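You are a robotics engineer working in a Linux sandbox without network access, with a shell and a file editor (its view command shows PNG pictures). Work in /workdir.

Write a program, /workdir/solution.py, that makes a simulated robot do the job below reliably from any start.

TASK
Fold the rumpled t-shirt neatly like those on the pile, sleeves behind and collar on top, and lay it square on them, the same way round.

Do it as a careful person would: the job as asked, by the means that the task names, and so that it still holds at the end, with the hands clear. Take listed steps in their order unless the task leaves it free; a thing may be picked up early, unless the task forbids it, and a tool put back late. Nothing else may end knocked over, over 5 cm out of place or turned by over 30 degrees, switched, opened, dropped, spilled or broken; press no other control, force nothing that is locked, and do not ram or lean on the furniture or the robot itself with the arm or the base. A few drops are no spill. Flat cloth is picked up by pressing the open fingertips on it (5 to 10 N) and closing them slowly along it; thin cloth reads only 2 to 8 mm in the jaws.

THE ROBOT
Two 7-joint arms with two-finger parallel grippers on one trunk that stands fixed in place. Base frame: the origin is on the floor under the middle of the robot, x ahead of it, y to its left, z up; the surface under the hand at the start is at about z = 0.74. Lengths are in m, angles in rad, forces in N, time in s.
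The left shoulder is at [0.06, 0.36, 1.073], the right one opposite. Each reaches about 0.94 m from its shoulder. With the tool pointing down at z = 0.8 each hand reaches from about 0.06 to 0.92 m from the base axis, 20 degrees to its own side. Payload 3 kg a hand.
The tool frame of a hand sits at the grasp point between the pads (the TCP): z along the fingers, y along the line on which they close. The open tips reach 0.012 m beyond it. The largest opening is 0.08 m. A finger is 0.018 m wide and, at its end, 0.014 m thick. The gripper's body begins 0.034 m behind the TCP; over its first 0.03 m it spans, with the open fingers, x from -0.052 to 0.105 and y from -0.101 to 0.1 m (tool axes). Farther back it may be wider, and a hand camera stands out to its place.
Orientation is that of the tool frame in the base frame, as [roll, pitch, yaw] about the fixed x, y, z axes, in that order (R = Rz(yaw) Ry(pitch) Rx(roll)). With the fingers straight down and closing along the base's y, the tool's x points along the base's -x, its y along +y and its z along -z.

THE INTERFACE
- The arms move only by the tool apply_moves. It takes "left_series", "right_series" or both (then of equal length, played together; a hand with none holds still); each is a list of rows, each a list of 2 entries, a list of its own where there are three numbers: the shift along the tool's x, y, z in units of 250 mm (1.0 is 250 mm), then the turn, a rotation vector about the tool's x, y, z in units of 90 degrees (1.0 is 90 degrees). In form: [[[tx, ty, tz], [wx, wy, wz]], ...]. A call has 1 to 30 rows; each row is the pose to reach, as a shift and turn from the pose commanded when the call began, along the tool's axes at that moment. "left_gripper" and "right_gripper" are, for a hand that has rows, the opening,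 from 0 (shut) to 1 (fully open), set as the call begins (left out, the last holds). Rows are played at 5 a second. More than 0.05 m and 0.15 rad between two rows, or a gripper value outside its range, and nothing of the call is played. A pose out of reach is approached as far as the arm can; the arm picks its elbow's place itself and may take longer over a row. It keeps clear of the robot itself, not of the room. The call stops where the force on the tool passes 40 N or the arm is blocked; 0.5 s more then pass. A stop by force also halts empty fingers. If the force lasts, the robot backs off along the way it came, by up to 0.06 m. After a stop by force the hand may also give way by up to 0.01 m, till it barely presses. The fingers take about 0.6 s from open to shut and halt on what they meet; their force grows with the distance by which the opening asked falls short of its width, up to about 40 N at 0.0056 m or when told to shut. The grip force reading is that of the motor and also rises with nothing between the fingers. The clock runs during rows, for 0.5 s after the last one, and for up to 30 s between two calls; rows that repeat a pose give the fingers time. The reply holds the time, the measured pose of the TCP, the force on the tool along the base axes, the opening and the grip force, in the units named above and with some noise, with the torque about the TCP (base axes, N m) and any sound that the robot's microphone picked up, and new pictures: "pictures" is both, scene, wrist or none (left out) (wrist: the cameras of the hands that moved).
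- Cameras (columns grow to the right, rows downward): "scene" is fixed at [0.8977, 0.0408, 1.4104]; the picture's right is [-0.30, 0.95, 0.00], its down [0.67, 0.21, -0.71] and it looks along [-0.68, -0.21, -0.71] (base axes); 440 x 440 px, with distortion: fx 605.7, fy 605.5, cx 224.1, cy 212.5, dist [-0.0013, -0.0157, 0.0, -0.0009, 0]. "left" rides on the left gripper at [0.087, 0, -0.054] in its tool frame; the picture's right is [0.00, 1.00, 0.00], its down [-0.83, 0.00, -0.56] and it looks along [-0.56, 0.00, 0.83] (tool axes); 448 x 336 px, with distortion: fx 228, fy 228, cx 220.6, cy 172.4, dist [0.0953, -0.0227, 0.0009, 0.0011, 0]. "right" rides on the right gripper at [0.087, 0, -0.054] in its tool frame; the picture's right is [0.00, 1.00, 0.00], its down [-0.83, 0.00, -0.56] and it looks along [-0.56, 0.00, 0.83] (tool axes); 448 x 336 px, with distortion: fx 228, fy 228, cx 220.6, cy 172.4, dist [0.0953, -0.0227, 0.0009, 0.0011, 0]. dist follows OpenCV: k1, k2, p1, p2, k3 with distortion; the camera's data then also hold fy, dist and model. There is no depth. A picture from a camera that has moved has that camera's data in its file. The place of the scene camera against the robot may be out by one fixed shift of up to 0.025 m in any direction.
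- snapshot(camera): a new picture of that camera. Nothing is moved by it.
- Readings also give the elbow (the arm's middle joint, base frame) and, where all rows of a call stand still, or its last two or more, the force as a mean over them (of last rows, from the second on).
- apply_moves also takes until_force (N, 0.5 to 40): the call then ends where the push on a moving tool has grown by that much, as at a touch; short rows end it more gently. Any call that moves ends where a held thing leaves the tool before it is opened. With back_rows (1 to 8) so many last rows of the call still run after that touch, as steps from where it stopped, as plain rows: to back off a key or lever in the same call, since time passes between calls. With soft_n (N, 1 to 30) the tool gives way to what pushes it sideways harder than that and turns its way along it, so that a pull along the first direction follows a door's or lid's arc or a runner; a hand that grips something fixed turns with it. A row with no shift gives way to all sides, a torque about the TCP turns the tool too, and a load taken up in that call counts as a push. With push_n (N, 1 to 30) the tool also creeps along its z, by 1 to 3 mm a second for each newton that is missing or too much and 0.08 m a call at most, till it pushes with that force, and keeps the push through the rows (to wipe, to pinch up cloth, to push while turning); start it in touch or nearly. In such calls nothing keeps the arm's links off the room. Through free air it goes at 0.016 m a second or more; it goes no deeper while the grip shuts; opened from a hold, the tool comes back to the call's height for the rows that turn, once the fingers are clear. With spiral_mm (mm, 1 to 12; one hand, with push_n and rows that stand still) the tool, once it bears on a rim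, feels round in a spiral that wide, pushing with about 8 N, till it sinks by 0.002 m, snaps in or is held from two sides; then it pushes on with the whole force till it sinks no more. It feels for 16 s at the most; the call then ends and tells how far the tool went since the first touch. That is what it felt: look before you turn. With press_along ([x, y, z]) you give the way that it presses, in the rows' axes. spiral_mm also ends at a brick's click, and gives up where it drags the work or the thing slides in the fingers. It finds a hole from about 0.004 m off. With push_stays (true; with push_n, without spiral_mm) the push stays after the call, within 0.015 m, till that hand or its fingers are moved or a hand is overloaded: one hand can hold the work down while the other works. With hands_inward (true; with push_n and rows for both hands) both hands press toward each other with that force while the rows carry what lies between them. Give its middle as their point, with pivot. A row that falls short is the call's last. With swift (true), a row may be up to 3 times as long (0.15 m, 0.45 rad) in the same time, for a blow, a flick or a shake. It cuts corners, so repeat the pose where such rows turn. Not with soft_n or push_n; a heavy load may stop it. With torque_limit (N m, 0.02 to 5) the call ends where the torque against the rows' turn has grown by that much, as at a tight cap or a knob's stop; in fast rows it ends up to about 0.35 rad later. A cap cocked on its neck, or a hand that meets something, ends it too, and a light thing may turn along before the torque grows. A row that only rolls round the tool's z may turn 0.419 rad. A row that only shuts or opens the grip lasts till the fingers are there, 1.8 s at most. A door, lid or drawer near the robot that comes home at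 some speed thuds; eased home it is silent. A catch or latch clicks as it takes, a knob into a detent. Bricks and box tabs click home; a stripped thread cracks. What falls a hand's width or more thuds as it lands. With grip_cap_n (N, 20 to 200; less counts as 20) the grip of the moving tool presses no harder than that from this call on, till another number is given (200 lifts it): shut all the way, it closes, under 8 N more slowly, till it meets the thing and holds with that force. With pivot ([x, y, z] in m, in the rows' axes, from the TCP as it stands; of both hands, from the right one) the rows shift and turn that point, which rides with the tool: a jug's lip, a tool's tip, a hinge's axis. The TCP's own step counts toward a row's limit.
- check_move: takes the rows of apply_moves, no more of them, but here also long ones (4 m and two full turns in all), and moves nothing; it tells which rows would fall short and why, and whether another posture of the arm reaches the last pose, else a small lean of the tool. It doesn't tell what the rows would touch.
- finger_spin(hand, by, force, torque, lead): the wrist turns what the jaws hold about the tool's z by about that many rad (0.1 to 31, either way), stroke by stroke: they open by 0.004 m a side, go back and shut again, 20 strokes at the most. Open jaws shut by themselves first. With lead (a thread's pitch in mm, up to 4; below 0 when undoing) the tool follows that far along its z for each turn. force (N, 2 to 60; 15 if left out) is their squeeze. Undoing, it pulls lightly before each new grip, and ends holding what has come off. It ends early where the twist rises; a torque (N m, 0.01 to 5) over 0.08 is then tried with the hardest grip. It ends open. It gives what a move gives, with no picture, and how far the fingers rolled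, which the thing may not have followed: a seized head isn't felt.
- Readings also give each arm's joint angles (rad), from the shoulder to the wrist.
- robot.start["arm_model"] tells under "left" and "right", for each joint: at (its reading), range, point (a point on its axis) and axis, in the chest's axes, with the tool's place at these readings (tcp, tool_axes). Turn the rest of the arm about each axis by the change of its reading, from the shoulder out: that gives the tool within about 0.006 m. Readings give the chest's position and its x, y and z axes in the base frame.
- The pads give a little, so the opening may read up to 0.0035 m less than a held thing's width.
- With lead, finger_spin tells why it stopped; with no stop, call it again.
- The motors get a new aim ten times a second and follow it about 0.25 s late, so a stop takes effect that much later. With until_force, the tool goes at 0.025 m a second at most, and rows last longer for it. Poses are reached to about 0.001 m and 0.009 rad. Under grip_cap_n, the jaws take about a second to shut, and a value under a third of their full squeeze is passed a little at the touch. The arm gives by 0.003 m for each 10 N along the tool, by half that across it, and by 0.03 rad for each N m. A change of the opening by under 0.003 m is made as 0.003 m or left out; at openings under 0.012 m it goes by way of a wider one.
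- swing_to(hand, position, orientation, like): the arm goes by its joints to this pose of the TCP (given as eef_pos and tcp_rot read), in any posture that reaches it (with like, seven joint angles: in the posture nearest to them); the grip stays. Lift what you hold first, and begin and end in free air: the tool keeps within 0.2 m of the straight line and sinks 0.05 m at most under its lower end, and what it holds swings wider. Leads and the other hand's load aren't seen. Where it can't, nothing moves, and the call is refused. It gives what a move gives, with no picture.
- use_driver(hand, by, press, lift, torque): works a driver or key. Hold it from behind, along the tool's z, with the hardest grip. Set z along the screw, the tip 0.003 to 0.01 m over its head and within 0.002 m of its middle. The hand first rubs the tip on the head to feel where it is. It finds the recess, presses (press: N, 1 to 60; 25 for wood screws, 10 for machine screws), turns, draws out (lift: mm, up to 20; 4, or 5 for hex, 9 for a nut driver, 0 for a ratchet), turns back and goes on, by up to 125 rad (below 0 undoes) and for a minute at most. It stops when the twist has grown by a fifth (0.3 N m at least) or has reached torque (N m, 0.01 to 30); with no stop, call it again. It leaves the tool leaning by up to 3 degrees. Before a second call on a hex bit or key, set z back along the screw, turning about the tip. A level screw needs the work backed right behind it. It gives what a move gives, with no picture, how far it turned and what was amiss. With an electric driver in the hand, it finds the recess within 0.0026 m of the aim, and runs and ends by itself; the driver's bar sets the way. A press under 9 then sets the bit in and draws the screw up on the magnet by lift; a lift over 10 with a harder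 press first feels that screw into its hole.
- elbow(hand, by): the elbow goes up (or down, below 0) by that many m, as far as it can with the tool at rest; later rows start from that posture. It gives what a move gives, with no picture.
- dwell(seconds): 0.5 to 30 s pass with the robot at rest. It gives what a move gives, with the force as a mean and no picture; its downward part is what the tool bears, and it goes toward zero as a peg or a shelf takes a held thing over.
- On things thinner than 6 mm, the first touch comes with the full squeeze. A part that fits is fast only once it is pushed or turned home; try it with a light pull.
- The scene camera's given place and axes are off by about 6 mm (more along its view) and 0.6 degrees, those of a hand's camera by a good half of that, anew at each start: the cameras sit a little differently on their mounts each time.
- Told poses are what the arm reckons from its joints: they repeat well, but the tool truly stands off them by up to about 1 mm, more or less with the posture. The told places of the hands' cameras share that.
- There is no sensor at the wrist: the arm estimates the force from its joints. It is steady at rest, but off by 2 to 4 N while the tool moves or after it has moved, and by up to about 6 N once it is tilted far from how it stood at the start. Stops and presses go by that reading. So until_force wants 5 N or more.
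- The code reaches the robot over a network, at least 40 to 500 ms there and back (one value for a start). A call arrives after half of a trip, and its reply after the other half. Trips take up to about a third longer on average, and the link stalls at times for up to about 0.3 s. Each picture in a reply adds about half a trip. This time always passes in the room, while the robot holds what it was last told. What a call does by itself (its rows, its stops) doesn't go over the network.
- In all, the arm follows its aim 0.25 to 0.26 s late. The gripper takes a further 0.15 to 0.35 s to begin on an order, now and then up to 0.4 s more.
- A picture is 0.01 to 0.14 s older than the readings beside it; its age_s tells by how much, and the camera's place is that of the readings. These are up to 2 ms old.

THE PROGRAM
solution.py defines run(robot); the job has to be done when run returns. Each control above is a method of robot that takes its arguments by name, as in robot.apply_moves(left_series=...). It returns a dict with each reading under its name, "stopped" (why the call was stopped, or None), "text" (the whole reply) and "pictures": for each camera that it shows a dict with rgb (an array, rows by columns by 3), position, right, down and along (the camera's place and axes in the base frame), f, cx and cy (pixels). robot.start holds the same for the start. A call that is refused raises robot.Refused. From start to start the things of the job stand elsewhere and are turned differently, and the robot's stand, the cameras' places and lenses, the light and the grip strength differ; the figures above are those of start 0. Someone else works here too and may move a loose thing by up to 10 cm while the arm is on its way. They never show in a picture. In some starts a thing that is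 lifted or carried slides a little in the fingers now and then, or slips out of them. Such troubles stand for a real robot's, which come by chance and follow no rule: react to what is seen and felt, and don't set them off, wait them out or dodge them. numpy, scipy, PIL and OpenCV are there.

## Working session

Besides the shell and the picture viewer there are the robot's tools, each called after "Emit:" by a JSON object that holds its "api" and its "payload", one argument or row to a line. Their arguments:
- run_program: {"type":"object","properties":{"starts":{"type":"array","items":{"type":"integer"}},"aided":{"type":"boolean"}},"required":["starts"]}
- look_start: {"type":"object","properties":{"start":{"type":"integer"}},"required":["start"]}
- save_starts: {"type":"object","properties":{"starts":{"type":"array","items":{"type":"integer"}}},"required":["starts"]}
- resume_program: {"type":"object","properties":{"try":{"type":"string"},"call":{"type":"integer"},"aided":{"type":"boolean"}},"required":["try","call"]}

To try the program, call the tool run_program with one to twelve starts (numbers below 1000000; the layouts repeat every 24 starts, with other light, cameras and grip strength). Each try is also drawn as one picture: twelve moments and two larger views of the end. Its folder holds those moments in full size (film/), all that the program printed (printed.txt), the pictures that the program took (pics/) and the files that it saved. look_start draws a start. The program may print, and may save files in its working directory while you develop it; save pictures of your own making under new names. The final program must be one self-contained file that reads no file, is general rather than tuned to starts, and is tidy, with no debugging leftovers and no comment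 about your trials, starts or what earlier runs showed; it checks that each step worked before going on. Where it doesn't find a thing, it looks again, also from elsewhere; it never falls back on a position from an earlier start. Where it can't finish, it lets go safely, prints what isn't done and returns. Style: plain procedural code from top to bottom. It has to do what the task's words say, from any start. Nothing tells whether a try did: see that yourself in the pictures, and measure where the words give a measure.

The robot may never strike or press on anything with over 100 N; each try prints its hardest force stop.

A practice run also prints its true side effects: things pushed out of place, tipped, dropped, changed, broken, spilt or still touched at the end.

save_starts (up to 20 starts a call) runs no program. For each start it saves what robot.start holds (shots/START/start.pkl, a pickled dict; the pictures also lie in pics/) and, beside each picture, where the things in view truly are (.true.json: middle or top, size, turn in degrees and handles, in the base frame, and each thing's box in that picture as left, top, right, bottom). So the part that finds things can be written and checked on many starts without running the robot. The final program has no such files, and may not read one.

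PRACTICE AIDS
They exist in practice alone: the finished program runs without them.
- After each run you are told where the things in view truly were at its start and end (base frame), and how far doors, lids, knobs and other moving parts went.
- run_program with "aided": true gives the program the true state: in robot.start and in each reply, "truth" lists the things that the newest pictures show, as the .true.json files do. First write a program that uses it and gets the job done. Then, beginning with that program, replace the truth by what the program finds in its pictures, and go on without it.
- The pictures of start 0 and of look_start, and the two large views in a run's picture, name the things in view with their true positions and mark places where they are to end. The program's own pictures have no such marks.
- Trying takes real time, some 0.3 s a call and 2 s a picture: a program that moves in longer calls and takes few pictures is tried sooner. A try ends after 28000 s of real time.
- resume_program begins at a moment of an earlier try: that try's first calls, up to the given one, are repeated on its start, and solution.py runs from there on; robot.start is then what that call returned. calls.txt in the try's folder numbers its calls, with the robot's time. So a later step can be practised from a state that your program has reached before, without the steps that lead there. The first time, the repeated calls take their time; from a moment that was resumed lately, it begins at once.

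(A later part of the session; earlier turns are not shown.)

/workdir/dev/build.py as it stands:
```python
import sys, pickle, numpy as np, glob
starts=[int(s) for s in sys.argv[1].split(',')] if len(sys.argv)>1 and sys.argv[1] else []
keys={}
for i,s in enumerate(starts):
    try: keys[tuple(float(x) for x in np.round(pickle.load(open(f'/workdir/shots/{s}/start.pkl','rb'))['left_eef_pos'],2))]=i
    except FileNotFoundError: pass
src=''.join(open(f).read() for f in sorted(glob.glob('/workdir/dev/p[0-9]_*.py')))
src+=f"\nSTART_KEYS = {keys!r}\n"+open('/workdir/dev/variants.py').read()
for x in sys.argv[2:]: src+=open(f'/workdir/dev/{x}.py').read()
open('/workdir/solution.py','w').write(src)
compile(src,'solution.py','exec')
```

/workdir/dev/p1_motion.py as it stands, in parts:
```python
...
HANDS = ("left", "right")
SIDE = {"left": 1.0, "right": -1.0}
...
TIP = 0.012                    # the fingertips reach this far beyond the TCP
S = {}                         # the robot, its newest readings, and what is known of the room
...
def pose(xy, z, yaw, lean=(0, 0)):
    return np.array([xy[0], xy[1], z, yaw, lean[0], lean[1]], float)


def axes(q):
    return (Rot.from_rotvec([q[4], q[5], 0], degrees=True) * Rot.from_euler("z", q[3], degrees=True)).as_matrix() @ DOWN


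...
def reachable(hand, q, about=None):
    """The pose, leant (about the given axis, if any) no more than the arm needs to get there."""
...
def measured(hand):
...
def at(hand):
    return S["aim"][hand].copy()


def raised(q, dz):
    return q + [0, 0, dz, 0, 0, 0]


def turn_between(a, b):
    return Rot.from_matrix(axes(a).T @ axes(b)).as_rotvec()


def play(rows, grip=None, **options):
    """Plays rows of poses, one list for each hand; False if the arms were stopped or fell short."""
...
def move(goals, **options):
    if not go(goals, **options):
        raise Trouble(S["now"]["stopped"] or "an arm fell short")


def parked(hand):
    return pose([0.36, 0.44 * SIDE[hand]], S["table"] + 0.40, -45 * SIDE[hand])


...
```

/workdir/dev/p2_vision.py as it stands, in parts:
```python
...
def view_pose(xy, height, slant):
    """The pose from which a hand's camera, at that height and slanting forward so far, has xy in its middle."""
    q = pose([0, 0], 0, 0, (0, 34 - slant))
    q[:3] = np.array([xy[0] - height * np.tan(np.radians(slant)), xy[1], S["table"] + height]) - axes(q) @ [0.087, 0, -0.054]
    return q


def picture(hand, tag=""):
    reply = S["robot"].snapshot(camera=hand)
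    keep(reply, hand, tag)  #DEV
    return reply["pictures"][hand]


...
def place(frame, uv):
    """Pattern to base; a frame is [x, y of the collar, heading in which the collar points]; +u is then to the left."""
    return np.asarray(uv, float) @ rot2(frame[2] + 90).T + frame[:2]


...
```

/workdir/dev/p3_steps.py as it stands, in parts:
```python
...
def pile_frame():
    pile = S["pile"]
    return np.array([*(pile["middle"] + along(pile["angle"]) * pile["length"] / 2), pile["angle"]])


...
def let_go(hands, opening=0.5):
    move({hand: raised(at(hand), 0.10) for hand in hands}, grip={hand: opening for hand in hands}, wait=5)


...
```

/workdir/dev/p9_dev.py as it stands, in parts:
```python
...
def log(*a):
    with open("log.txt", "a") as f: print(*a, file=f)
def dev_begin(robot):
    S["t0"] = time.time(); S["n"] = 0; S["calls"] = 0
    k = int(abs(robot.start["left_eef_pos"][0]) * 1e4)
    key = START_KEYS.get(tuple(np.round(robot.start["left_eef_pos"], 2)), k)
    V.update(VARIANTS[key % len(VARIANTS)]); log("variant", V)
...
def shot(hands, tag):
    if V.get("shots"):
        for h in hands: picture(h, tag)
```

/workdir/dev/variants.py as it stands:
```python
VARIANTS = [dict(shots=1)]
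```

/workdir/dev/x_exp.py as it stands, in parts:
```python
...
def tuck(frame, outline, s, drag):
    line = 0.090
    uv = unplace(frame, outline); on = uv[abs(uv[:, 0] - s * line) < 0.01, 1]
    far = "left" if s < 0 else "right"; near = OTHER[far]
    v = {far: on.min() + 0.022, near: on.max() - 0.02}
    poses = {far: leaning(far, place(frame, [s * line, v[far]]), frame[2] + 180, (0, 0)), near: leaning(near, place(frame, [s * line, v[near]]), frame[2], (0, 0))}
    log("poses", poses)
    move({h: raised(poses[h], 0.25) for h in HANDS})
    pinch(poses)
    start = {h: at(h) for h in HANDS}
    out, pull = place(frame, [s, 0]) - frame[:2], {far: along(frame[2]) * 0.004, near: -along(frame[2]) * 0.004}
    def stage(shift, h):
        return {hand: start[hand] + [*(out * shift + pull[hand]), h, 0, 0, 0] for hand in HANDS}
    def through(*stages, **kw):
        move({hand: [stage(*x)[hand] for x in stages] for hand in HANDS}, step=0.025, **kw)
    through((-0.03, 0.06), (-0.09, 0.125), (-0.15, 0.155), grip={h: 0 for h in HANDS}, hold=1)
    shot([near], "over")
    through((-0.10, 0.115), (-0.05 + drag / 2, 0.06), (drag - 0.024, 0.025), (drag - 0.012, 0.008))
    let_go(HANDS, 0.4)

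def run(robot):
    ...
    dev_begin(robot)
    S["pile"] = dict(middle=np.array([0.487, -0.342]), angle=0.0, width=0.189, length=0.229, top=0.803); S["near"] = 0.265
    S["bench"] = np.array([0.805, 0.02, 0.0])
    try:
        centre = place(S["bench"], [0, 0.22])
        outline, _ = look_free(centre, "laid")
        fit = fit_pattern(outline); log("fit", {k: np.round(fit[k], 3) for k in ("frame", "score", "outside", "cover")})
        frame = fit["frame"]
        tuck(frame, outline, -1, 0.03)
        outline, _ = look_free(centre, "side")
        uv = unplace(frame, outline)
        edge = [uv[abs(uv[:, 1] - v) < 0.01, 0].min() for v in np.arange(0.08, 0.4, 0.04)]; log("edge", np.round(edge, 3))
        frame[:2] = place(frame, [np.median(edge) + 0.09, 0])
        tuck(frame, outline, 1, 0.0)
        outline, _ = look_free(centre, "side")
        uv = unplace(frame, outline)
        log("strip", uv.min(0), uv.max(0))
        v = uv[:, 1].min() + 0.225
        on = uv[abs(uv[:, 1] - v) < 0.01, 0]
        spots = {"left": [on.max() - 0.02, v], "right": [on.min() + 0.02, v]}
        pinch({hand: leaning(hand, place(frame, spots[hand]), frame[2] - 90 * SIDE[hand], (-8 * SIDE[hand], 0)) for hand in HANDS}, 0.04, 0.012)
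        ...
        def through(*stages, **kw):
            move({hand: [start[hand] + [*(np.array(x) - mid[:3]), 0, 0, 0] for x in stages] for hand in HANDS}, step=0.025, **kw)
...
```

View /workdir/tmp/m.png

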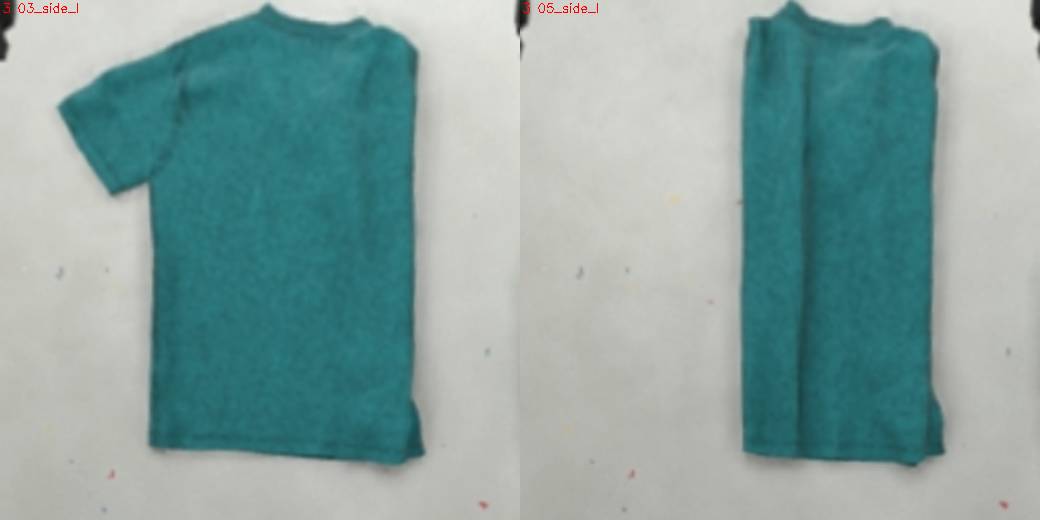

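View /workdir/runs/013_start3/film.png

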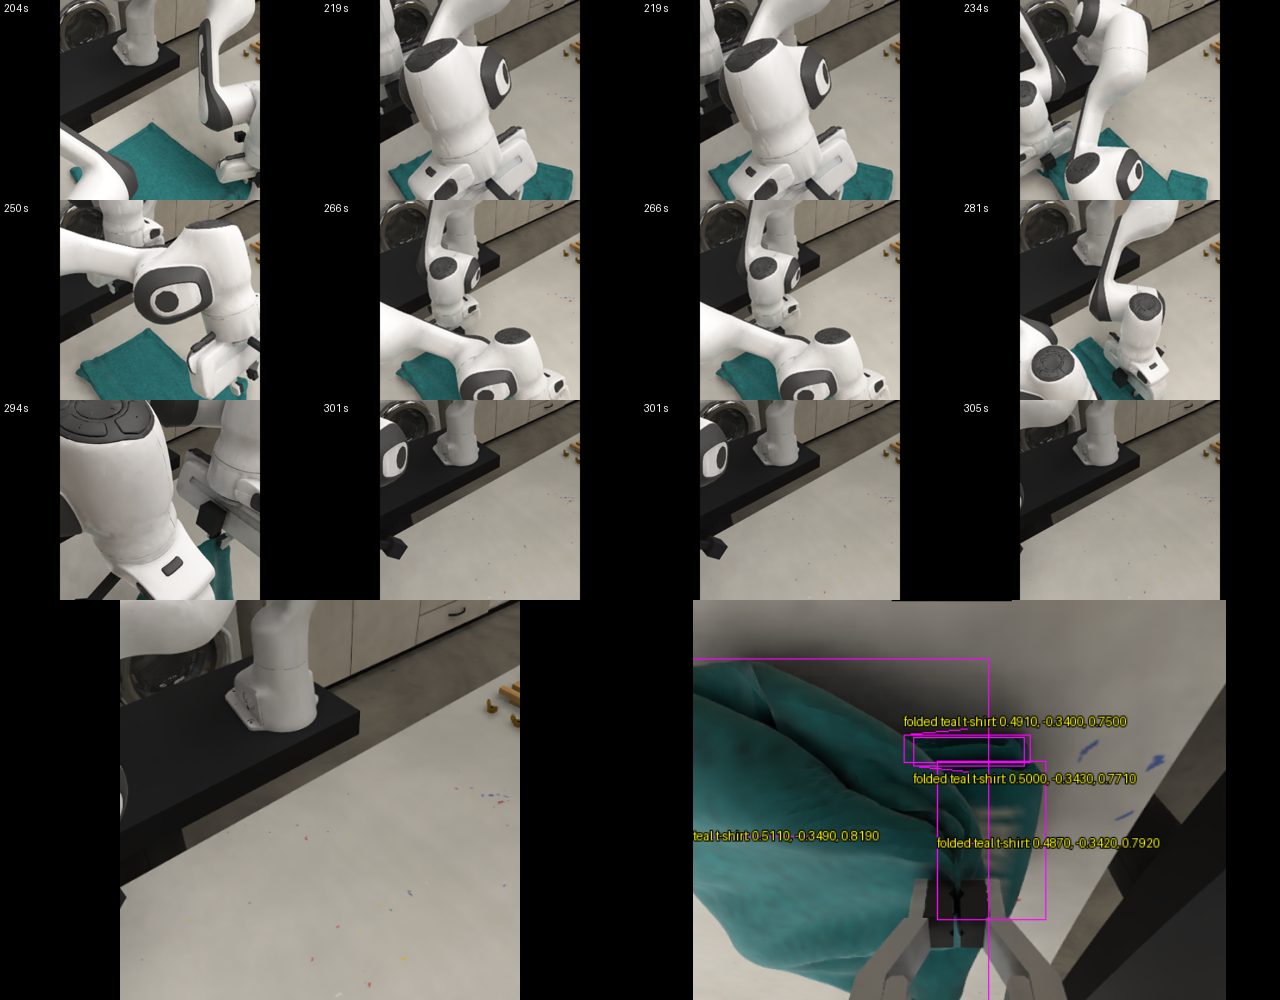

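```bash
cd /workdir; cat > dev/x_probe.py <<'E'

def check(rows):
    call = {}
    for hand, path in rows.items():
        base = at(hand)
        call[hand + "_series"] = [[(axes(base).T @ (q - base)[:3] / 0.25).tolist(), (turn_between(base, q) / (np.pi / 2)).tolist()] for q in path]
    return S["robot"].check_move(**call)

def run(robot):
    S.update(robot=robot, now=robot.start, table=0.74)
    S["aim"] = {hand: measured(hand) for hand in HANDS}
    dev_begin(robot)
    try:
        log(robot.start["arm_model"])
        move({h: pose([0.62, 0.072 * SIDE[h]], 1.07, -90 * SIDE[h], (-8 * SIDE[h], 0)) for h in HANDS})
        log(S["now"]["text"])
        for px, py in ((0.487, -0.342), (0.437, -0.492), (0.587, -0.442), (0.437, -0.192)):
            for lx, rx, ry in ((8, 8, 0), (25, 8, 0), (25, 25, 0), (40, 20, 15)):
                rows = {}
                for h in HANDS:
                    y = py + 0.072 * SIDE[h]; lean = (-lx, 0) if h == "left" else (rx, ry)
                    rows[h] = [reachable(h, pose([px + dx, y], z, -90 * SIDE[h], lean)) for dx, z in ((0.115, 1.05), (0.06, 0.98), (0, 0.92), (-0.05, 0.87), (-0.1, 0.826))]
                t = time.time(); r = check(rows)
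                log(px, py, lx, rx, ry, [np.round(q[4:]).tolist() for q in rows["left"][::4]], round(time.time() - t, 2), {k: v for k, v in r.items() if k not in ("pictures",)})
    except Exception:
        import traceback; log(traceback.format_exc())
E
python3 dev/build.py "" x_probe
```

```text
(no output)
```

Emit:
{"api": "run_program", "payload": {
  "starts": [3],
  "aided": true
}}

```text
start 3: the program ran to its end; ended at 12 s after 17 calls; force stops 0; side effects: none; picture: runs/014_start3/film.png
truly, at the start (base frame, m): teal t-shirt middle [0.593, 0.082, 0.77], its own corners (two of the hem, then the upper outer ends) [[0.561, 0.1, 0.741], [0.581, 0.155, 0.742], [0.556, 0.122, 0.763], [0.626, 0.075, 0.741]], the middle of its top edge [0.638, 0.138, 0.743], 21% lying open; folded teal t-shirt middle [0.487, -0.342, 0.792], turned -90.0 degrees; folded teal t-shirt middle [0.5, -0.343, 0.771], turned -89.0 degrees; folded teal t-shirt middle [0.491, -0.34, 0.75], turned -91.0 degrees
truly, at the end (base frame, m): teal t-shirt middle [0.593, 0.082, 0.77], its own corners (two of the hem, then the upper outer ends) [[0.561, 0.1, 0.741], [0.581, 0.155, 0.742], [0.556, 0.122, 0.763], [0.626, 0.075, 0.741]], the middle of its top edge [0.638, 0.138, 0.743], 21% lying open
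```

```bash
cd /workdir; cut -c1-1500 runs/014_start3/log.txt
```

```text
variant {'shots': 1}
{'left': {'at': [0.02077, -0.10996, -0.01274, 2.29912, -0.00471, 0.95522, 0.01047], 'range': [[-2.86234, 2.86234], [-1.72788, 1.72788], [-2.86234, 2.86234], [0.10472, 3.03687], [-2.86234, 2.86234], [-0.57596, 3.12414], [-3.64774, 2.07694]], 'point': [[0.06, 0.36, 0.0], [0.06, 0.36, 0.0], [0.0253, 0.3607, 0.3141], [0.1073, 0.3601, 0.3231], [0.468, 0.3569, 0.1677], [0.468, 0.3569, 0.1677], [0.5557, 0.3562, 0.0605]], 'axis': [[0.0, 0.0, -1.0], [0.0208, 0.9998, 0.0], [0.1097, -0.0023, -0.994], [0.0081, 1.0, -0.0014], [-0.8148, 0.0074, 0.5797], [0.0109, 0.9999, 0.0025], [0.0027, -0.0025, 1.0]], 'slides': [False, False, False, False, False, False, False], 'tcp': [0.5555, 0.3565, -0.0395], 'tool_axes': [[-1.0, 0.0004, 0.0027], [0.0004, 1.0, 0.0025], [-0.0027, 0.0025, -1.0]]}, 'right': {'at': [0.26407, 0.011, 0.07627, 2.18166, -0.0007, 0.94841, 0.34016], 'range': [[-2.86234, 2.86234], [-1.72788, 1.72788], [-2.86234, 2.86234], [0.10472, 3.03687], [-2.86234, 2.86234], [-0.57596, 3.12414], [-3.64774, 2.07694]], 'point': [[0.06, -0.36, 0.0], [0.06, -0.36, 0.0], [0.0634, -0.3591, 0.316], [0.1411, -0.3316, 0.3151], [0.4806, -0.2112, 0.1584], [0.4806, -0.2112, 0.1584], [0.5636, -0.1818, 0.0515]], 'axis': [[0.0, 0.0, 1.0], [-0.2609, 0.9654, 0.0], [0.0106, 0.0029, 0.9999], [-0.3337, 0.9427, 0.0008], [0.766, 0.2717, -0.5825], [-0.3341, 0.9425, 0.0003], [0.0004, 0.0005, -1.0]], 'slides': [False, False, False, False, False, False, False], 'tcp': [0.5636, -0.1817, -0.0485], 'tool_axes': [[-1.0, -
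#1  t=3.2/3 | l [0.62, 0.072, 1.07] [-90, -8, 0] F[-2.5, 0.7, -0.2] w=0.0801 g=0.0 | r [0.619, -0.071, 1.07] [90, 8, 0] F[0.6, 0.5, -0.2] w=0.0801 g=0.0
clock: 3.2
left_eef_pos: [0.6196, 0.0724, 1.0695]
left_tcp_rot: [-3.14, 0.136, 1.567]
left_ft_force: [-2.5, 0.7, -0.2]
left_torque: [0.02, -0.19, 0.04]
left_width: 0.0801
left_grasp_force: 0.0
left_joint angles: [0.243, 0.22, 0.216, 1.81, 0.087, 1.061, -1.161]
left_elbow: [0.199, 0.307, 1.3639]
right_eef_pos: [0.6194, -0.0713, 1.0696]
right_tcp_rot: [-3.139, 0.14, -1.565]
right_ft_force: [0.6, 0.5, -0.2]
right_torque: [-0.01, -0.03, 0.14]
right_width: 0.0801
right_grasp_force: 0.0
right_joint angles: [0.25, 0.218, 0.211, 1.813, 0.091, 1.056, -1.164]
right_elbow: [0.198, -0.3071, 1.3639]
left joints allow a turn about the tool's z of: [2.443, -3.316]
right joints allow a turn about the tool's z of: [3.316, -2.443]
chest position: [-0.0002, -0.0, 1.0729]
chest axes: [[1.0, 0.0, 0.0001], [0.0, 1.0, -0.0001], [-0.0001, 0.0001, 1.0]]
0.487 -0.342 8 8 0 [[-17.0, -8.0], [-8.0, 0.0]] 2.02 {'stopped': None, 'text': 'left hand would fall short: row 5 (row 5: the arm would meet the other arm; short by 0.012 m and 0.0 rad; another posture of the arm reaches the last pose)', 'left hand would fall short': 'row 5 (row 5: the arm would meet the other arm; short by 0.012 m and 0.0 rad; another posture of the arm reaches the last pose)', 'truth': [{'name': 'teal t-shirt', 'centre': [0.593, 0.082, 0.77], 'corners': [[0.518, 0.016, 0.775], [0.661, 0.009, 0.79], [0.647, 0.198, 0.758], [0.496, 0.132, 0.742]], 'top_z': 0.818, 'own_corners': [[0.561, 0.1, 0.741], [0.581, 0.155, 0.742], [0.556, 0.122, 0.763], [0.626, 0.075, 0.741]], 'lies_open': 0.21, 'neck': [0.638, 0.138, 0.743]}, {'name': 'folded teal t-shirt', 'centre': [0.487, -0.342, 0.792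], 'size': [0.189, 0.229, 0.021], 'yaw': -90.0, 'tilt': 0, 'foot_top_z': [0.782, 0.802]}, {'name': 'folded teal t-shirt', 'centre': [0.5, -0.343, 0.771], 'size': [0.189, 0.229, 0.021], 'yaw': -89.0, 'tilt': 0, 'foot_top_z': [0.758, 0.783]}, {'name': 'folded teal t-shirt', 'centre': [0.491, -0.34, 0.75], 'size': [0.189, 0.229, 0.021], 'yaw': -91.0, 'tilt': 0, 'foot_top_z': [0.738, 0.762]}]}
0.487 -0.342 25 8 0 [[-25.0, 0.0], [-25.0, 0.0]] 0.66 {'stopped': None, 'text': 'every row is in reach', 'every row is in reach': '', 'truth': [{'name': 'teal t-shirt', 'centre': [0.593, 0.082, 0.77], 'corners': [[0.518, 0.016, 0.775], [0.661, 0.009, 0.79], [0.647, 0.198, 0.758], [0.496, 0.132, 0.742]], 'top_z': 0.818, 'own_corners': [[0.561, 0.1, 0.741], [0.581, 0.155, 0.742], [0.556, 0.122, 0.763], [0.626, 0.075, 0.741]], 'lies_open': 0.21, 'neck': [0.638, 0.138, 0.743]}, {'name': 'folded teal t-shirt', 'centre': [0.487, -0.342, 0.792], 'size': [0.189, 0.229, 0.021], 'yaw': -90.0, 'tilt': 0, 'foot_top_z': [0.782, 0.802]}, {'name': 'folded teal t-shirt', 'centre': [0.5, -0.343, 0.771], 'size': [0.189, 0.229, 0.021], 'yaw': -89.0, 'tilt': 0, 'foot_top_z': [0.758, 0.783]}, {'name': 'folded teal t-shirt', 'centre': [0.491, -0.34, 0.75], 'size': [0.189, 0.229, 0.021], 'yaw': -91.0, 'tilt': 0, 'foot_top_z': [0.738, 0.762]}]}
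0.487 -0.342 25 25 0 [[-25.0, 0.0], [-25.0, 0.0]] 0.72 {'stopped': None, 'text': 'every row is in reach', 'every row is in reach': '', 'truth': [{'name': 'teal t-shirt', 'centre': [0.593, 0.082, 0.77], 'corners': [[0.518, 0.016, 0.775], [0.661, 0.009, 0.79], [0.647, 0.198, 0.758], [0.496, 0.132, 0.742]], 'top_z': 0.818, 'own_corners': [[0.561, 0.1, 0.741], [0.581, 0.155, 0.742], [0.556, 0.122, 0.763], [0.626, 0.075, 0.741]], 'lies_open': 0.21, 'neck': [0.638, 0.138, 0.743]}, {'name': 'folded teal t-shirt', 'centre': [0.487, -0.342, 0.792], 'size': [0.189, 0.229, 0.021], 'yaw': -90.0, 'tilt': 0, 'foot_top_z': [0.782, 0.802]}, {'name': 'folded teal t-shirt', 'centre': [0.5, -0.343, 0.771], 'size': [0.189, 0.229, 0.021], 'yaw': -89.0, 'tilt': 0, 'foot_top_z': [0.758, 0.783]}, {'name': 'folded teal t-shirt', 'centre': [0.491, -0.34, 0.75], 'size': [0.189, 0.229, 0.021], 'yaw': -91.0, 'tilt': 0, 'foot_top_z': [0.738, 0.762]}]}
0.487 -0.342 40 20 15 [[-40.0, 0.0], [-40.0, 0.0]] 0.64 {'stopped': None, 'text': 'every row is in reach', 'every row is in reach': '', 'truth': [{'name': 'teal t-shirt', 'centre': [0.593, 0.082, 0.77], 'corners': [[0.518, 0.016, 0.775], [0.661, 0.009, 0.79], [0.647, 0.198, 0.758], [0.496, 0.132, 0.742]], 'top_z': 0.818, 'own_corners': [[0.561, 0.1, 0.741], [0.581, 0.155, 0.742], [0.556, 0.122, 0.763], [0.626, 0.075, 0.741]], 'lies_open': 0.21, 'neck': [0.638, 0.138, 0.743]}, {'name': 'folded teal t-shirt', 'centre': [0.487, -0.342, 0.792], 'size': [0.189, 0.229, 0.021], 'yaw': -90.0, 'tilt': 0, 'foot_top_z': [0.782, 0.802]}, {'name': 'folded teal t-shirt', 'centre': [0.5, -0.343, 0.771], 'size': [0.189, 0.229, 0.021], 'yaw': -89.0, 'tilt': 0, 'foot_top_z': [0.758, 0.783]}, {'name': 'folded teal t-shirt', 'centre': [0.491, -0.34, 0.75], 'size': [0.189,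 0.229, 0.021], 'yaw': -91.0, 'tilt': 0, 'foot_top_z': [0.738, 0.762]}]}
0.437 -0.492 8 8 0 [[-52.0, -28.0], [-13.0, -2.0]] 1.35 {'stopped': None, 'text': 'every row is in reach', 'every row is in reach': '', 'truth': [{'name': 'teal t-shirt', 'centre': [0.593, 0.082, 0.77], 'corners': [[0.518, 0.016, 0.775], [0.661, 0.009, 0.79], [0.647, 0.198, 0.758], [0.496, 0.132, 0.742]], 'top_z': 0.818, 'own_corners': [[0.561, 0.1, 0.741], [0.581, 0.155, 0.742], [0.556, 0.122, 0.763], [0.626, 0.075, 0.741]], 'lies_open': 0.21, 'neck': [0.638, 0.138, 0.743]}, {'name': 'folded teal t-shirt', 'centre': [0.487, -0.342, 0.792], 'size': [0.189, 0.229, 0.021], 'yaw': -90.0, 'tilt': 0, 'foot_top_z': [0.782, 0.802]}, {'name': 'folded teal t-shirt', 'centre': [0.5, -0.343, 0.771], 'size': [0.189, 0.229, 0.021], 'yaw': -89.0, 'tilt': 0, 'foot_top_z': [0.758, 0.783]}, {'name': 'folded teal t-shirt', 'centre': [0.491, -0.34, 0.75], 'size': [0.189, 0.229, 0.021], 'yaw': -91.0, 'tilt': 0, 'foot_top_z': [0.738, 0.762]}]}
0.437 -0.492 25 8 0 [[-58.0, -21.0], [-25.0, 0.0]] 0.57 {'stopped': None, 'text': 'every row is in reach', 'every row is in reach': '', 'truth': [{'name': 'teal t-shirt', 'centre': [0.593, 0.082, 0.77], 'corners': [[0.518, 0.016, 0.775], [0.661, 0.009, 0.79], [0.647, 0.198, 0.758], [0.496, 0.132, 0.742]], 'top_z': 0.818, 'own_corners': [[0.561, 0.1, 0.741], [0.581, 0.155, 0.742], [0.556, 0.122, 0.763], [0.626, 0.075, 0.741]], 'lies_open': 0.21, 'neck': [0.638, 0.138, 0.743]}, {'name': 'folded teal t-shirt', 'centre': [0.487, -0.342, 0.792], 'size': [0.189, 0.229, 0.021], 'yaw': -90.0, 'tilt': 0, 'foot_top_z': [0.782, 0.802]}, {'name': 'folded teal t-shirt', 'centre': [0.5, -0.343, 0.771], 'size': [0.189, 0.229, 0.021], 'yaw': -89.0, 'tilt': 0, 'foot_top_z': [0.758, 0.783]}, {'name':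 'folded teal t-shirt', 'centre': [0.491, -0.34, 0.75], 'size': [0.189, 0.229, 0.021], 'yaw': -91.0, 'tilt': 0, 'foot_top_z': [0.738, 0.762]}]}
0.437 -0.492 25 25 0 [[-58.0, -21.0], [-25.0, 0.0]] 0.62 {'stopped': None, 'text': 'every row is in reach', 'every row is in reach': '', 'truth': [{'name': 'teal t-shirt', 'centre': [0.593, 0.082, 0.77], 'corners': [[0.518, 0.016, 0.775], [0.661, 0.009, 0.79], [0.647, 0.198, 0.758], [0.496, 0.132, 0.742]], 'top_z': 0.818, 'own_corners': [[0.561, 0.1, 0.741], [0.581, 0.155, 0.742], [0.556, 0.122, 0.763], [0.626, 0.075, 0.741]], 'lies_open': 0.21, 'neck': [0.638, 0.138, 0.743]}, {'name': 'folded teal t-shirt', 'centre': [0.487, -0.342, 0.792], 'size': [0.189, 0.229, 0.021], 'yaw': -90.0, 'tilt': 0, 'foot_top_z': [0.782, 0.802]}, {'name': 'folded teal t-shirt', 'centre': [0.5, -0.343, 0.771], 'size': [0.189, 0.229, 0.021], 'yaw': -89.0, 'tilt': 0, 'foot_top_z': [0.758, 0.783]}, {'name': 'folded teal t-shirt', 'centre': [0.491, -0.34, 0.75], 'size': [0.189, 0.229, 0.021], 'yaw': -91.0, 'tilt': 0, 'foot_top_z': [0.738, 0.762]}]}
0.437 -0.492 40 20 15 [[-64.0, -15.0], [-40.0, 0.0]] 0.77 {'stopped': None, 'text': 'every row is in reach', 'every row is in reach': '', 'truth': [{'name': 'teal t-shirt', 'centre': [0.593, 0.082, 0.77], 'corners': [[0.518, 0.016, 0.775], [0.661, 0.009, 0.79], [0.647, 0.198, 0.758], [0.496, 0.132, 0.742]], 'top_z': 0.818, 'own_corners': [[0.561, 0.1, 0.741], [0.581, 0.155, 0.742], [0.556, 0.122, 0.763], [0.626, 0.075, 0.741]], 'lies_open': 0.21, 'neck': [0.638, 0.138, 0.743]}, {'name': 'folded teal t-shirt', 'centre': [0.487, -0.342, 0.792], 'size': [0.189, 0.229, 0.021], 'yaw': -90.0, 'tilt': 0, 'foot_top_z': [0.782, 0.802]}, {'name': 'folded teal t-shirt', 'centre': [0.5, -0.343, 0.771], 'size': [0.189, 0.229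, 0.021], 'yaw': -89.0, 'tilt': 0, 'foot_top_z': [0.758, 0.783]}, {'name': 'folded teal t-shirt', 'centre': [0.491, -0.34, 0.75], 'size': [0.189, 0.229, 0.021], 'yaw': -91.0, 'tilt': 0, 'foot_top_z': [0.738, 0.762]}]}
0.587 -0.442 8 8 0 [[-61.0, -46.0], [-19.0, -7.0]] 1.16 {'stopped': None, 'text': 'left hand would fall short: row 1, 2 (row 1: the arm is stretched; short by 0.033 m and 0.087 rad; another posture of the arm reaches the last pose)', 'left hand would fall short': 'row 1, 2 (row 1: the arm is stretched; short by 0.033 m and 0.087 rad; another posture of the arm reaches the last pose)', 'truth': [{'name': 'teal t-shirt', 'centre': [0.593, 0.082, 0.77], 'corners': [[0.518, 0.016, 0.775], [0.661, 0.009, 0.79], [0.647, 0.198, 0.758], [0.496, 0.132, 0.742]], 'top_z': 0.818, 'own_corners': [[0.561, 0.1, 0.741], [0.581, 0.155, 0.742], [0.556, 0.122, 0.763], [0.626, 0.075, 0.741]], 'lies_open': 0.21, 'neck': [0.638, 0.138, 0.743]}, {'name': 'folded teal t-shirt', 'centre': [0.487, -0.342, 0.792], 'size': [0.189, 0.229, 0.021], 'yaw': -90.0, 'tilt': 0, 'foot_top_z': [0.782, 0.802]}, {'name': 'folded teal t-shirt', 'centre': [0.5, -0.343, 0.771], 'size': [0.189, 0.229, 0.021], 'yaw': -89.0, 'tilt': 0, 'foot_top_z': [0.758, 0.783]}, {'name': 'folded teal t-shirt', 'centre': [0.491, -0.34, 0.75], 'size': [0.189, 0.229, 0.021], 'yaw': -91.0, 'tilt': 0, 'foot_top_z': [0.738, 0.762]}]}
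0.587 -0.442 25 8 0 [[-78.0, -46.0], [-25.0, 0.0]] 1.07 {'stopped': None, 'text': 'left hand would fall short: row 1, 2 (row 1: the arm is stretched; short by 0.038 m and 0.122 rad; another posture of the arm reaches the last pose)', 'left hand would fall short': 'row 1, 2 (row 1: the arm is stretched; short by 0.038 m and 0.122 rad; another posture of the arm reaches the last pose)', 'truth': [{'name': 'teal t-shirt', 'centre': [0.593, 0.082, 0.77], 'corners': [[0.518, 0.016, 0.775], [0.661, 0.009, 0.79], [0.647, 0.198, 0.758], [0.496, 0.132, 0.742]], 'top_z': 0.818, 'own_corners': [[0.561, 0.1, 0.741], [0.581, 0.155, 0.742], [0.556, 0.122, 0.763], [0.626, 0.075, 0.741]], 'lies_open': 0.21, 'neck': [0.638, 0.138, 0.743]}, {'name': 'folded teal t-shirt', 'centre': [0.487, -0.342, 0.792], 'size': [0.189, 0.229, 0.021], 'yaw': -90.0, 'tilt': 0, 'foot_top_z': [0.782, 0.802]}, {'name': 'folded teal t-shirt', 'centre': [0.5, -0.343, 0.771], 'size': [0.189, 0.229, 0.021], 'yaw': -89.0, 'tilt': 0, 'foot_top_z': [0.758, 0.783]}, {'name': 'folded teal t-shirt', 'centre': [0.491, -0.34, 0.75], 'size': [0.189, 0.229, 0.021], 'yaw': -91.0, 'tilt': 0, 'foot_top_z': [0.738, 0.762]}]}
0.587 -0.442 25 25 0 [[-78.0, -46.0], [-25.0, 0.0]] 1.05 {'stopped': None, 'text': 'left hand would fall short: row 1, 2 (row 1: the arm is stretched; short by 0.038 m and 0.122 rad; another posture of the arm reaches the last pose)', 'left hand would fall short': 'row 1, 2 (row 1: the arm is stretched; short by 0.038 m and 0.122 rad; another posture of the arm reaches the last pose)', 'truth': [{'name': 'teal t-shirt', 'centre': [0.593, 0.082, 0.77], 'corners': [[0.518, 0.016, 0.775], [0.661, 0.009, 0.79], [0.647, 0.198, 0.758], [0.496, 0.132, 0.742]], 'top_z': 0.818, 'own_corners': [[0.561, 0.1, 0.741],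 [0.581, 0.155, 0.742], [0.556, 0.122, 0.763], [0.626, 0.075, 0.741]], 'lies_open': 0.21, 'neck': [0.638, 0.138, 0.743]}, {'name': 'folded teal t-shirt', 'centre': [0.487, -0.342, 0.792], 'size': [0.189, 0.229, 0.021], 'yaw': -90.0, 'tilt': 0, 'foot_top_z': [0.782, 0.802]}, {'name': 'folded teal t-shirt', 'centre': [0.5, -0.343, 0.771], 'size': [0.189, 0.229, 0.021], 'yaw': -89.0, 'tilt': 0, 'foot_top_z': [0.758, 0.783]}, {'name': 'folded teal t-shirt', 'centre': [0.491, -0.34, 0.75], 'size': [0.189, 0.229, 0.021], 'yaw': -91.0, 'tilt': 0, 'foot_top_z': [0.738, 0.762]}]}
0.587 -0.442 40 20 15 [[-93.0, -46.0], [-40.0, 0.0]] 0.99 {'stopped': None, 'text': 'left hand would fall short: row 1, 2 (row 1: joint 2 at its end (1 is at the shoulder); short by 0.034 m and 0.122 rad; another posture of the arm reaches the last pose)', 'left hand would fall short': 'row 1, 2 (row 1: joint 2 at its end (1 is at the shoulder); short by 0.034 m and 0.122 rad; another posture of the arm reaches the last pose)', 'truth': [{'name': 'teal t-shirt', 'centre': [0.593, 0.082, 0.77], 'corners': [[0.518, 0.016, 0.775], [0.661, 0.009, 0.79], [0.647, 0.198, 0.758], [0.496, 0.132, 0.742]], 'top_z': 0.818, 'own_corners': [[0.561, 0.1, 0.741], [0.581, 0.155, 0.742], [0.556, 0.122, 0.763], [0.626, 0.075, 0.741]], 'lies_open': 0.21, 'neck': [0.638, 0.138, 0.743]}, {'name': 'folded teal t-shirt', 'centre': [0.487, -0.342, 0.792], 'size': [0.189, 0.229, 0.021], 'yaw': -90.0, 'tilt': 0, 'foot_top_z': [0.782, 0.802]}, {'name': 'folded teal t-shirt', 'centre': [0.5, -0.343, 0.771], 'size': [0.189, 0.229, 0.021], 'yaw': -89.0, 'tilt': 0, 'foot_top_z': [0.758, 0.783]}, {'name': 'folded teal t-shirt', 'centre': [0.491, -0.34, 0.75], 'size': [0.189, 0.229, 0.021], 'yaw': -91.0, 'tilt': 0, 'foot_top_z': [0.738,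 0.762]}]}
0.437 -0.192 8 8 0 [[-8.0, 0.0], [-8.0, 0.0]] 0.51 {'stopped': None, 'text': 'every row is in reach', 'every row is in reach': '', 'truth': [{'name': 'teal t-shirt', 'centre': [0.593, 0.082, 0.77], 'corners': [[0.518, 0.016, 0.775], [0.661, 0.009, 0.79], [0.647, 0.198, 0.758], [0.496, 0.132, 0.742]], 'top_z': 0.818, 'own_corners': [[0.561, 0.1, 0.741], [0.581, 0.155, 0.742], [0.556, 0.122, 0.763], [0.626, 0.075, 0.741]], 'lies_open': 0.21, 'neck': [0.638, 0.138, 0.743]}, {'name': 'folded teal t-shirt', 'centre': [0.487, -0.342, 0.792], 'size': [0.189, 0.229, 0.021], 'yaw': -90.0, 'tilt': 0, 'foot_top_z': [0.782, 0.802]}, {'name': 'folded teal t-shirt', 'centre': [0.5, -0.343, 0.771], 'size': [0.189, 0.229, 0.021], 'yaw': -89.0, 'tilt': 0, 'foot_top_z': [0.758, 0.783]}, {'name': 'folded teal t-shirt', 'centre': [0.491, -0.34, 0.75], 'size': [0.189, 0.229, 0.021], 'yaw': -91.0, 'tilt': 0, 'foot_top_z': [0.738, 0.762]}]}
0.437 -0.192 25 8 0 [[-25.0, 0.0], [-25.0, 0.0]] 0.51 {'stopped': None, 'text': 'every row is in reach', 'every row is in reach': '', 'truth': [{'name': 'teal t-shirt', 'centre': [0.593, 0.082, 0.77], 'corners': [[0.518, 0.016, 0.775], [0.661, 0.009, 0.79], [0.647, 0.198, 0.758], [0.496, 0.132, 0.742]], 'top_z': 0.818, 'own_corners': [[0.561, 0.1, 0.741], [0.581, 0.155, 0.742], [0.556, 0.122, 0.763], [0.626, 0.075, 0.741]], 'lies_open': 0.21, 'neck': [0.638, 0.138, 0.743]}, {'name': 'folded teal t-shirt', 'centre': [0.487, -0.342, 0.792], 'size': [0.189, 0.229, 0.021], 'yaw': -90.0, 'tilt': 0, 'foot_top_z': [0.782, 0.802]}, {'name': 'folded teal t-shirt', 'centre': [0.5, -0.343, 0.771], 'size': [0.189, 0.229, 0.021], 'yaw': -89.0, 'tilt': 0, 'foot_top_z': [0.758, 0.783]}, {'name': 'folded teal t-shirt', 'centre': [0.491, -0.34, 0.75], 'size': [0.189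, 0.229, 0.021], 'yaw': -91.0, 'tilt': 0, 'foot_top_z': [0.738, 0.762]}]}
0.437 -0.192 25 25 0 [[-25.0, 0.0], [-25.0, 0.0]] 1.13 {'stopped': None, 'text': 'every row is in reach', 'every row is in reach': '', 'truth': [{'name': 'teal t-shirt', 'centre': [0.593, 0.082, 0.77], 'corners': [[0.518, 0.016, 0.775], [0.661, 0.009, 0.79], [0.647, 0.198, 0.758], [0.496, 0.132, 0.742]], 'top_z': 0.818, 'own_corners': [[0.561, 0.1, 0.741], [0.581, 0.155, 0.742], [0.556, 0.122, 0.763], [0.626, 0.075, 0.741]], 'lies_open': 0.21, 'neck': [0.638, 0.138, 0.743]}, {'name': 'folded teal t-shirt', 'centre': [0.487, -0.342, 0.792], 'size': [0.189, 0.229, 0.021], 'yaw': -90.0, 'tilt': 0, 'foot_top_z': [0.782, 0.802]}, {'name': 'folded teal t-shirt', 'centre': [0.5, -0.343, 0.771], 'size': [0.189, 0.229, 0.021], 'yaw': -89.0, 'tilt': 0, 'foot_top_z': [0.758, 0.783]}, {'name': 'folded teal t-shirt', 'centre': [0.491, -0.34, 0.75], 'size': [0.189, 0.229, 0.021], 'yaw': -91.0, 'tilt': 0, 'foot_top_z': [0.738, 0.762]}]}
0.437 -0.192 40 20 15 [[-40.0, 0.0], [-40.0, 0.0]] 0.52 {'stopped': None, 'text': 'every row is in reach', 'every row is in reach': '', 'truth': [{'name': 'teal t-shirt', 'centre': [0.593, 0.082, 0.77], 'corners': [[0.518, 0.016, 0.775], [0.661, 0.009, 0.79], [0.647, 0.198, 0.758], [0.496, 0.132, 0.742]], 'top_z': 0.818, 'own_corners': [[0.561, 0.1, 0.741], [0.581, 0.155, 0.742], [0.556, 0.122, 0.763], [0.626, 0.075, 0.741]], 'lies_open': 0.21, 'neck': [0.638, 0.138, 0.743]}, {'name': 'folded teal t-shirt', 'centre': [0.487, -0.342, 0.792], 'size': [0.189, 0.229, 0.021], 'yaw': -90.0, 'tilt': 0, 'foot_top_z': [0.782, 0.802]}, {'name': 'folded teal t-shirt', 'centre': [0.5, -0.343, 0.771], 'size': [0.189, 0.229, 0.021], 'yaw': -89.0, 'tilt': 0, 'foot_top_z': [0.758, 0.783]}, {'name':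 'folded teal t-shirt', 'centre': [0.491, -0.34, 0.75], 'size': [0.189, 0.229, 0.021], 'yaw': -91.0, 'tilt': 0, 'foot_top_z': [0.738, 0.762]}]}
```

```bash
cd /workdir; python3 - <<'E'
p='/workdir/dev/x_exp.py'; s=open(p).read()
s=s.replace('line = 0.090','line = 0.092').replace('tuck(frame, outline, -1, 0.03)','tuck(frame, outline, -1, 0.06)').replace('np.median(edge) + 0.09,','np.median(edge) + 0.092,')
s=s.replace('''    shot([near], "over")\n''','')
a=s.index('        def through(*stages, **kw):\n            move({hand: [start[hand] + [*(np.array(x)'); b=s.index('    except Exception')
s=s[:a]+'''        def through(*stages, lean=0, **kw):
            move({hand: [start[hand] + [*(np.array(x) - mid[:3]), 0, -lean * (hand == "left"), 0] for x in stages] for hand in HANDS}, step=0.025, **kw)
        through(mid[:3] + [0.10, 0, 0.13], mid[:3] + [0.16, 0, 0.24], mid[:3] + [0.12, 0, 0.32], grip={h: 0 for h in HANDS})
        top, pf, L = S["pile"]["top"] + TIP, pile_frame(), 0.229
        P = lambda v, h: [*place(pf, [0, v]), top + h]
        through(P(0.01, 0.25), hold=3, lean=18)
        shot(["right"], "hang")
        through(P(0.01, 0.205), P(0.11, 0.10), lean=18)
        shot(["right"], "down")
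        through(P(0.195, 0.03), P(0.212, 0.012), lean=18)
        shot(["right"], "down")
        let_go(HANDS, 0.45)
        move({"left": parked("left")})
        def check():
            move({"right": [raised(at("right"), 0.05), view_pose(S["pile"]["middle"], 0.36, 4)]}, grip={"right": 1}, hold=1)
            picture("right", "end")
        check()
        q = pose(place(pf, [0, 0.05]), top + 0.025, 0)
        move({"right": [raised(q, 0.05), q]}, grip={"right": 1})
        play({"right": [raised(at("right"), -0.005)] * 6}, push_n=4)
        q = at("right")
        play({"right": [q + [0.005 * k, 0, 0, 0, 0, 0] for k in range(1, 7)]}, push_n=4)
        check()
        q = pose(place(pf, [-0.06, 0.10]), top + 0.025, 90)
        move({"right": [raised(q, 0.05), q]}, grip={"right": 1})
        play({"right": [raised(at("right"), -0.005)] * 6}, push_n=4)
        q = at("right")
        play({"right": [q + [0, -0.004 * k, 0, 0, 0, 0] for k in range(1, 7)]}, push_n=4)
        check()
'''+s[b:]
open(p,'w').write(s)
E
python3 dev/build.py "" x_exp
```

```text
(no output)
```

Emit:
{"api": "resume_program", "payload": {
  "try": "008_start3",
  "call": 75,
  "aided": true
}}

```text
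start 3: the program ran to its end; ended at 338 s after 45 calls; force stops 0; side effects: none; picture: runs/015_start3/film.png
truly, at the start (base frame, m): teal t-shirt middle [0.593, 0.082, 0.77], its own corners (two of the hem, then the upper outer ends) [[0.561, 0.1, 0.741], [0.581, 0.155, 0.742], [0.556, 0.122, 0.763], [0.626, 0.075, 0.741]], the middle of its top edge [0.638, 0.138, 0.743], 21% lying open; folded teal t-shirt middle [0.487, -0.342, 0.792], turned -90.0 degrees; folded teal t-shirt middle [0.5, -0.343, 0.771], turned -89.0 degrees; folded teal t-shirt middle [0.491, -0.34, 0.75], turned -91.0 degrees
truly, at the end (base frame, m): teal t-shirt middle [0.476, -0.351, 0.815], its own corners (two of the hem, then the upper outer ends) [[0.556, -0.446, 0.788], [0.564, -0.294, 0.813], [0.534, -0.361, 0.813], [0.519, -0.348, 0.807]], the middle of its top edge [0.593, -0.355, 0.804], 31% lying open; folded teal t-shirt middle [0.487, -0.342, 0.792], turned -90.0 degrees; folded teal t-shirt middle [0.5, -0.343, 0.771], turned -89.0 degrees; folded teal t-shirt middle [0.491, -0.34, 0.75], turned -91.0 degrees
```

```bash
cd /workdir; cut -c1-220 runs/015_start3/log.txt | grep -v " pic " | tail -28; python3 dev/show.py 015 '.' 3 330 3 0.46,0.5
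```

```text
#12 tuck t=249.2/132 | l [0.422, 0.03, 0.999] [0, 0, 0] F[-2.5, -1.3, 0.8] w=0.0798 g=0.1 | r [0.788, 0.026, 0.997] [180, 0, -19] F[-0.2, -0.8, 1.0] w=0.0322 g=0.0
#13 pinch<tuck t=251.6/138 | r [0.788, 0.025, 0.758] [179, 0, -20] F[0.2, -0.2, 1.3] w=0.036 g=0.1 | l [0.421, 0.028, 0.759] [0, 0, 0] F[-1.5, 0.3, 1.5] w=0.0357 g=0.0
#14 pinch<tuck t=253.4/149 | r [0.788, 0.025, 0.757] [179, 0, -20] F[-0.5, -0.2, 7.4] w=0.036 g=0.0 | l [0.421, 0.028, 0.754] [0, 0, 0] F[-2.5, 0.7, 6.9] w=0.0357 g=0.2
#15 pinch<tuck t=255.8/165 | r [0.788, 0.025, 0.757] [179, 0, -20] F[-0.8, 0.1, 8.0] w=0.0032 g=31.6 | l [0.421, 0.028, 0.754] [-1, 0, 0] F[-2.8, 0.7, 6.8] w=0.0028 g=42.6
#16 through<tuck t=259.7/191 | l [0.417, -0.12, 0.907] [0, 0, 0] F[-2.1, 0.7, -0.4] w=0.0028 g=43.2 | r [0.791, -0.124, 0.908] [180, 0, -20] F[0.4, 0.1, -0.4] w=0.0032 g=31.6
#17 through<tuck t=263.3/215 | l [0.417, 0.017, 0.76] [0, 0, 0] F[-1.2, -1.5, 2.7] w=0.0028 g=42.9 | r [0.792, 0.013, 0.761] [180, 0, -20] F[-0.4, -0.2, -0.1] w=0.0032 g=31.1
#18 let_go<tuck t=266.4/234 | l [0.417, 0.018, 0.859] [0, 0, 0] F[-3.5, -0.3, 0.6] w=0.0318 g=0.0 | r [0.792, 0.013, 0.861] [180, 0, -20] F[-1.4, 0.6, 1.0] w=0.0322 g=0.0
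#19 look<look_free t=271.9/240 | l [0.51, 0.022, 1.217] [0, 0, 20] F[-2.0, 1.0, 1.1] w=0.0798 g=0.0 | r [0.361, -0.439, 1.138] [45, 0, 0] F[0.1, -0.1, 0.5] w=0.0322 g=0.0
strip [-0.10504643  0.00225176] [0.10271484 0.43743219]
#21 pinch t=276.6/249 | l [0.601, 0.015, 0.761] [-91, -8, 0] F[-2.2, -0.4, 0.6] w=0.0399 g=0.0 | r [0.599, -0.141, 0.76] [89, 8, 0] F[-0.1, -0.2, 0.0] w=0.0403 g=0.1
#22 pinch<_run_code t=278.4/260 | l [0.602, 0.014, 0.756] [-91, -8, 0] F[-3.5, -1.0, 6.9] w=0.0399 g=0.1 | r [0.599, -0.14, 0.756] [90, 8, 0] F[-1.6, -0.6, 8.4] w=0.0403 g=0.1
#23 pinch<_run_code t=284.7/314 | l [0.602, 0.014, 0.756] [-90, -8, 0] F[-2.9, -0.8, 7.0] w=0.0066 g=20.2 | r [0.6, -0.14, 0.756] [89, 8, 0] F[0.4, 0.0, 7.2] w=0.0032 g=43.1
#24 pinch<_run_code t=286.3/327 | l [0.602, 0.014, 0.757] [-90, -8, 0] F[-2.0, -1.4, 3.1] w=0.0063 g=20.2 | r [0.599, -0.14, 0.757] [90, 8, 0] F[0.1, 0.1, 0.6] w=0.0032 g=43.5
#25 through t=291.0/360 | l [0.723, 0.014, 1.075] [-90, -8, 0] F[-1.9, -1.2, -1.2] w=0.0063 g=19.1 | r [0.719, -0.14, 1.076] [90, 8, 0] F[-0.5, -0.2, -0.4] w=0.0032 g=42.8
#26 through t=295.3/383 | l [0.594, -0.265, 1.061] [-90, -26, 0] F[-2.2, -0.5, -0.1] w=0.0063 g=19.2 | r [0.59, -0.418, 1.063] [90, 8, 0] F[1.6, 0.8, -0.2] w=0.0032 g=43.1
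#28 through t=298.6/404 | l [0.493, -0.264, 0.912] [-90, -26, 0] F[-2.3, 0.1, -0.6] w=0.0063 g=19.2 | r [0.489, -0.418, 0.913] [89, 8, 0] F[0.8, 0.5, -1.3] w=0.0032 g=43.3
#30 through t=301.5/431 | l [0.391, -0.264, 0.826] [-90, -26, 0] F[-0.2, -0.7, 1.4] w=0.0063 g=19.8 | r [0.387, -0.418, 0.826] [90, 8, 0] F[2.0, -0.5, 2.3] w=0.0032 g=42.9
#32 let_go t=305.4/483 | l [0.391, -0.265, 0.924] [-90, -26, 0] F[-2.2, -3.3, 0.4] w=0.0364 g=0.0 | r [0.387, -0.417, 0.926] [90, 8, 0] F[1.5, 1.0, -0.6] w=0.036 g=0.0
#33  t=309.8/487 | l [0.362, 0.439, 1.139] [-45, 0, 0] F[-1.9, -1.8, 0.1] w=0.0364 g=0.1
#34 check t=313.8/492 | r [0.51, -0.341, 1.008] [0, 0, 30] F[-0.4, 0.0, 0.2] w=0.0798 g=0.0
#36  t=316.9/502 | r [0.551, -0.341, 0.838] [0, 0, 0] F[0.7, -0.6, 0.1] w=0.0798 g=0.0
#37 _run_code<_run_module_as_main t=319.1/534 | r [0.55, -0.341, 0.829] [0, 0, 0] F[0.9, 0.5, 2.0] w=0.0798 g=0.0
#38 _run_code<_run_module_as_main t=321.4/551 | r [0.58, -0.342, 0.825] [0, 0, 0] F[-0.1, 1.6, 1.2] w=0.0798 g=0.0
#39 check t=323.8/558 | r [0.51, -0.342, 1.01] [0, 0, 30] F[2.4, -0.7, -0.7] w=0.0798 g=0.0
#41  t=328.4/564 | r [0.502, -0.402, 0.841] [90, 0, 0] F[-0.3, -0.4, 0.3] w=0.0798 g=0.0
#42 _run_code<_run_module_as_main t=330.6/577 | r [0.502, -0.402, 0.832] [90, 0, 0] F[1.1, 0.0, 2.1] w=0.0794 g=0.0
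#43 _run_code<_run_module_as_main t=332.8/594 | r [0.502, -0.426, 0.83] [90, 0, 0] F[0.8, 2.1, 2.0] w=0.0798 g=0.1
#44 check t=336.8/604 | r [0.511, -0.342, 1.01] [0, 0, 30] F[-0.4, -0.3, 1.1] w=0.0798 g=0.0
```

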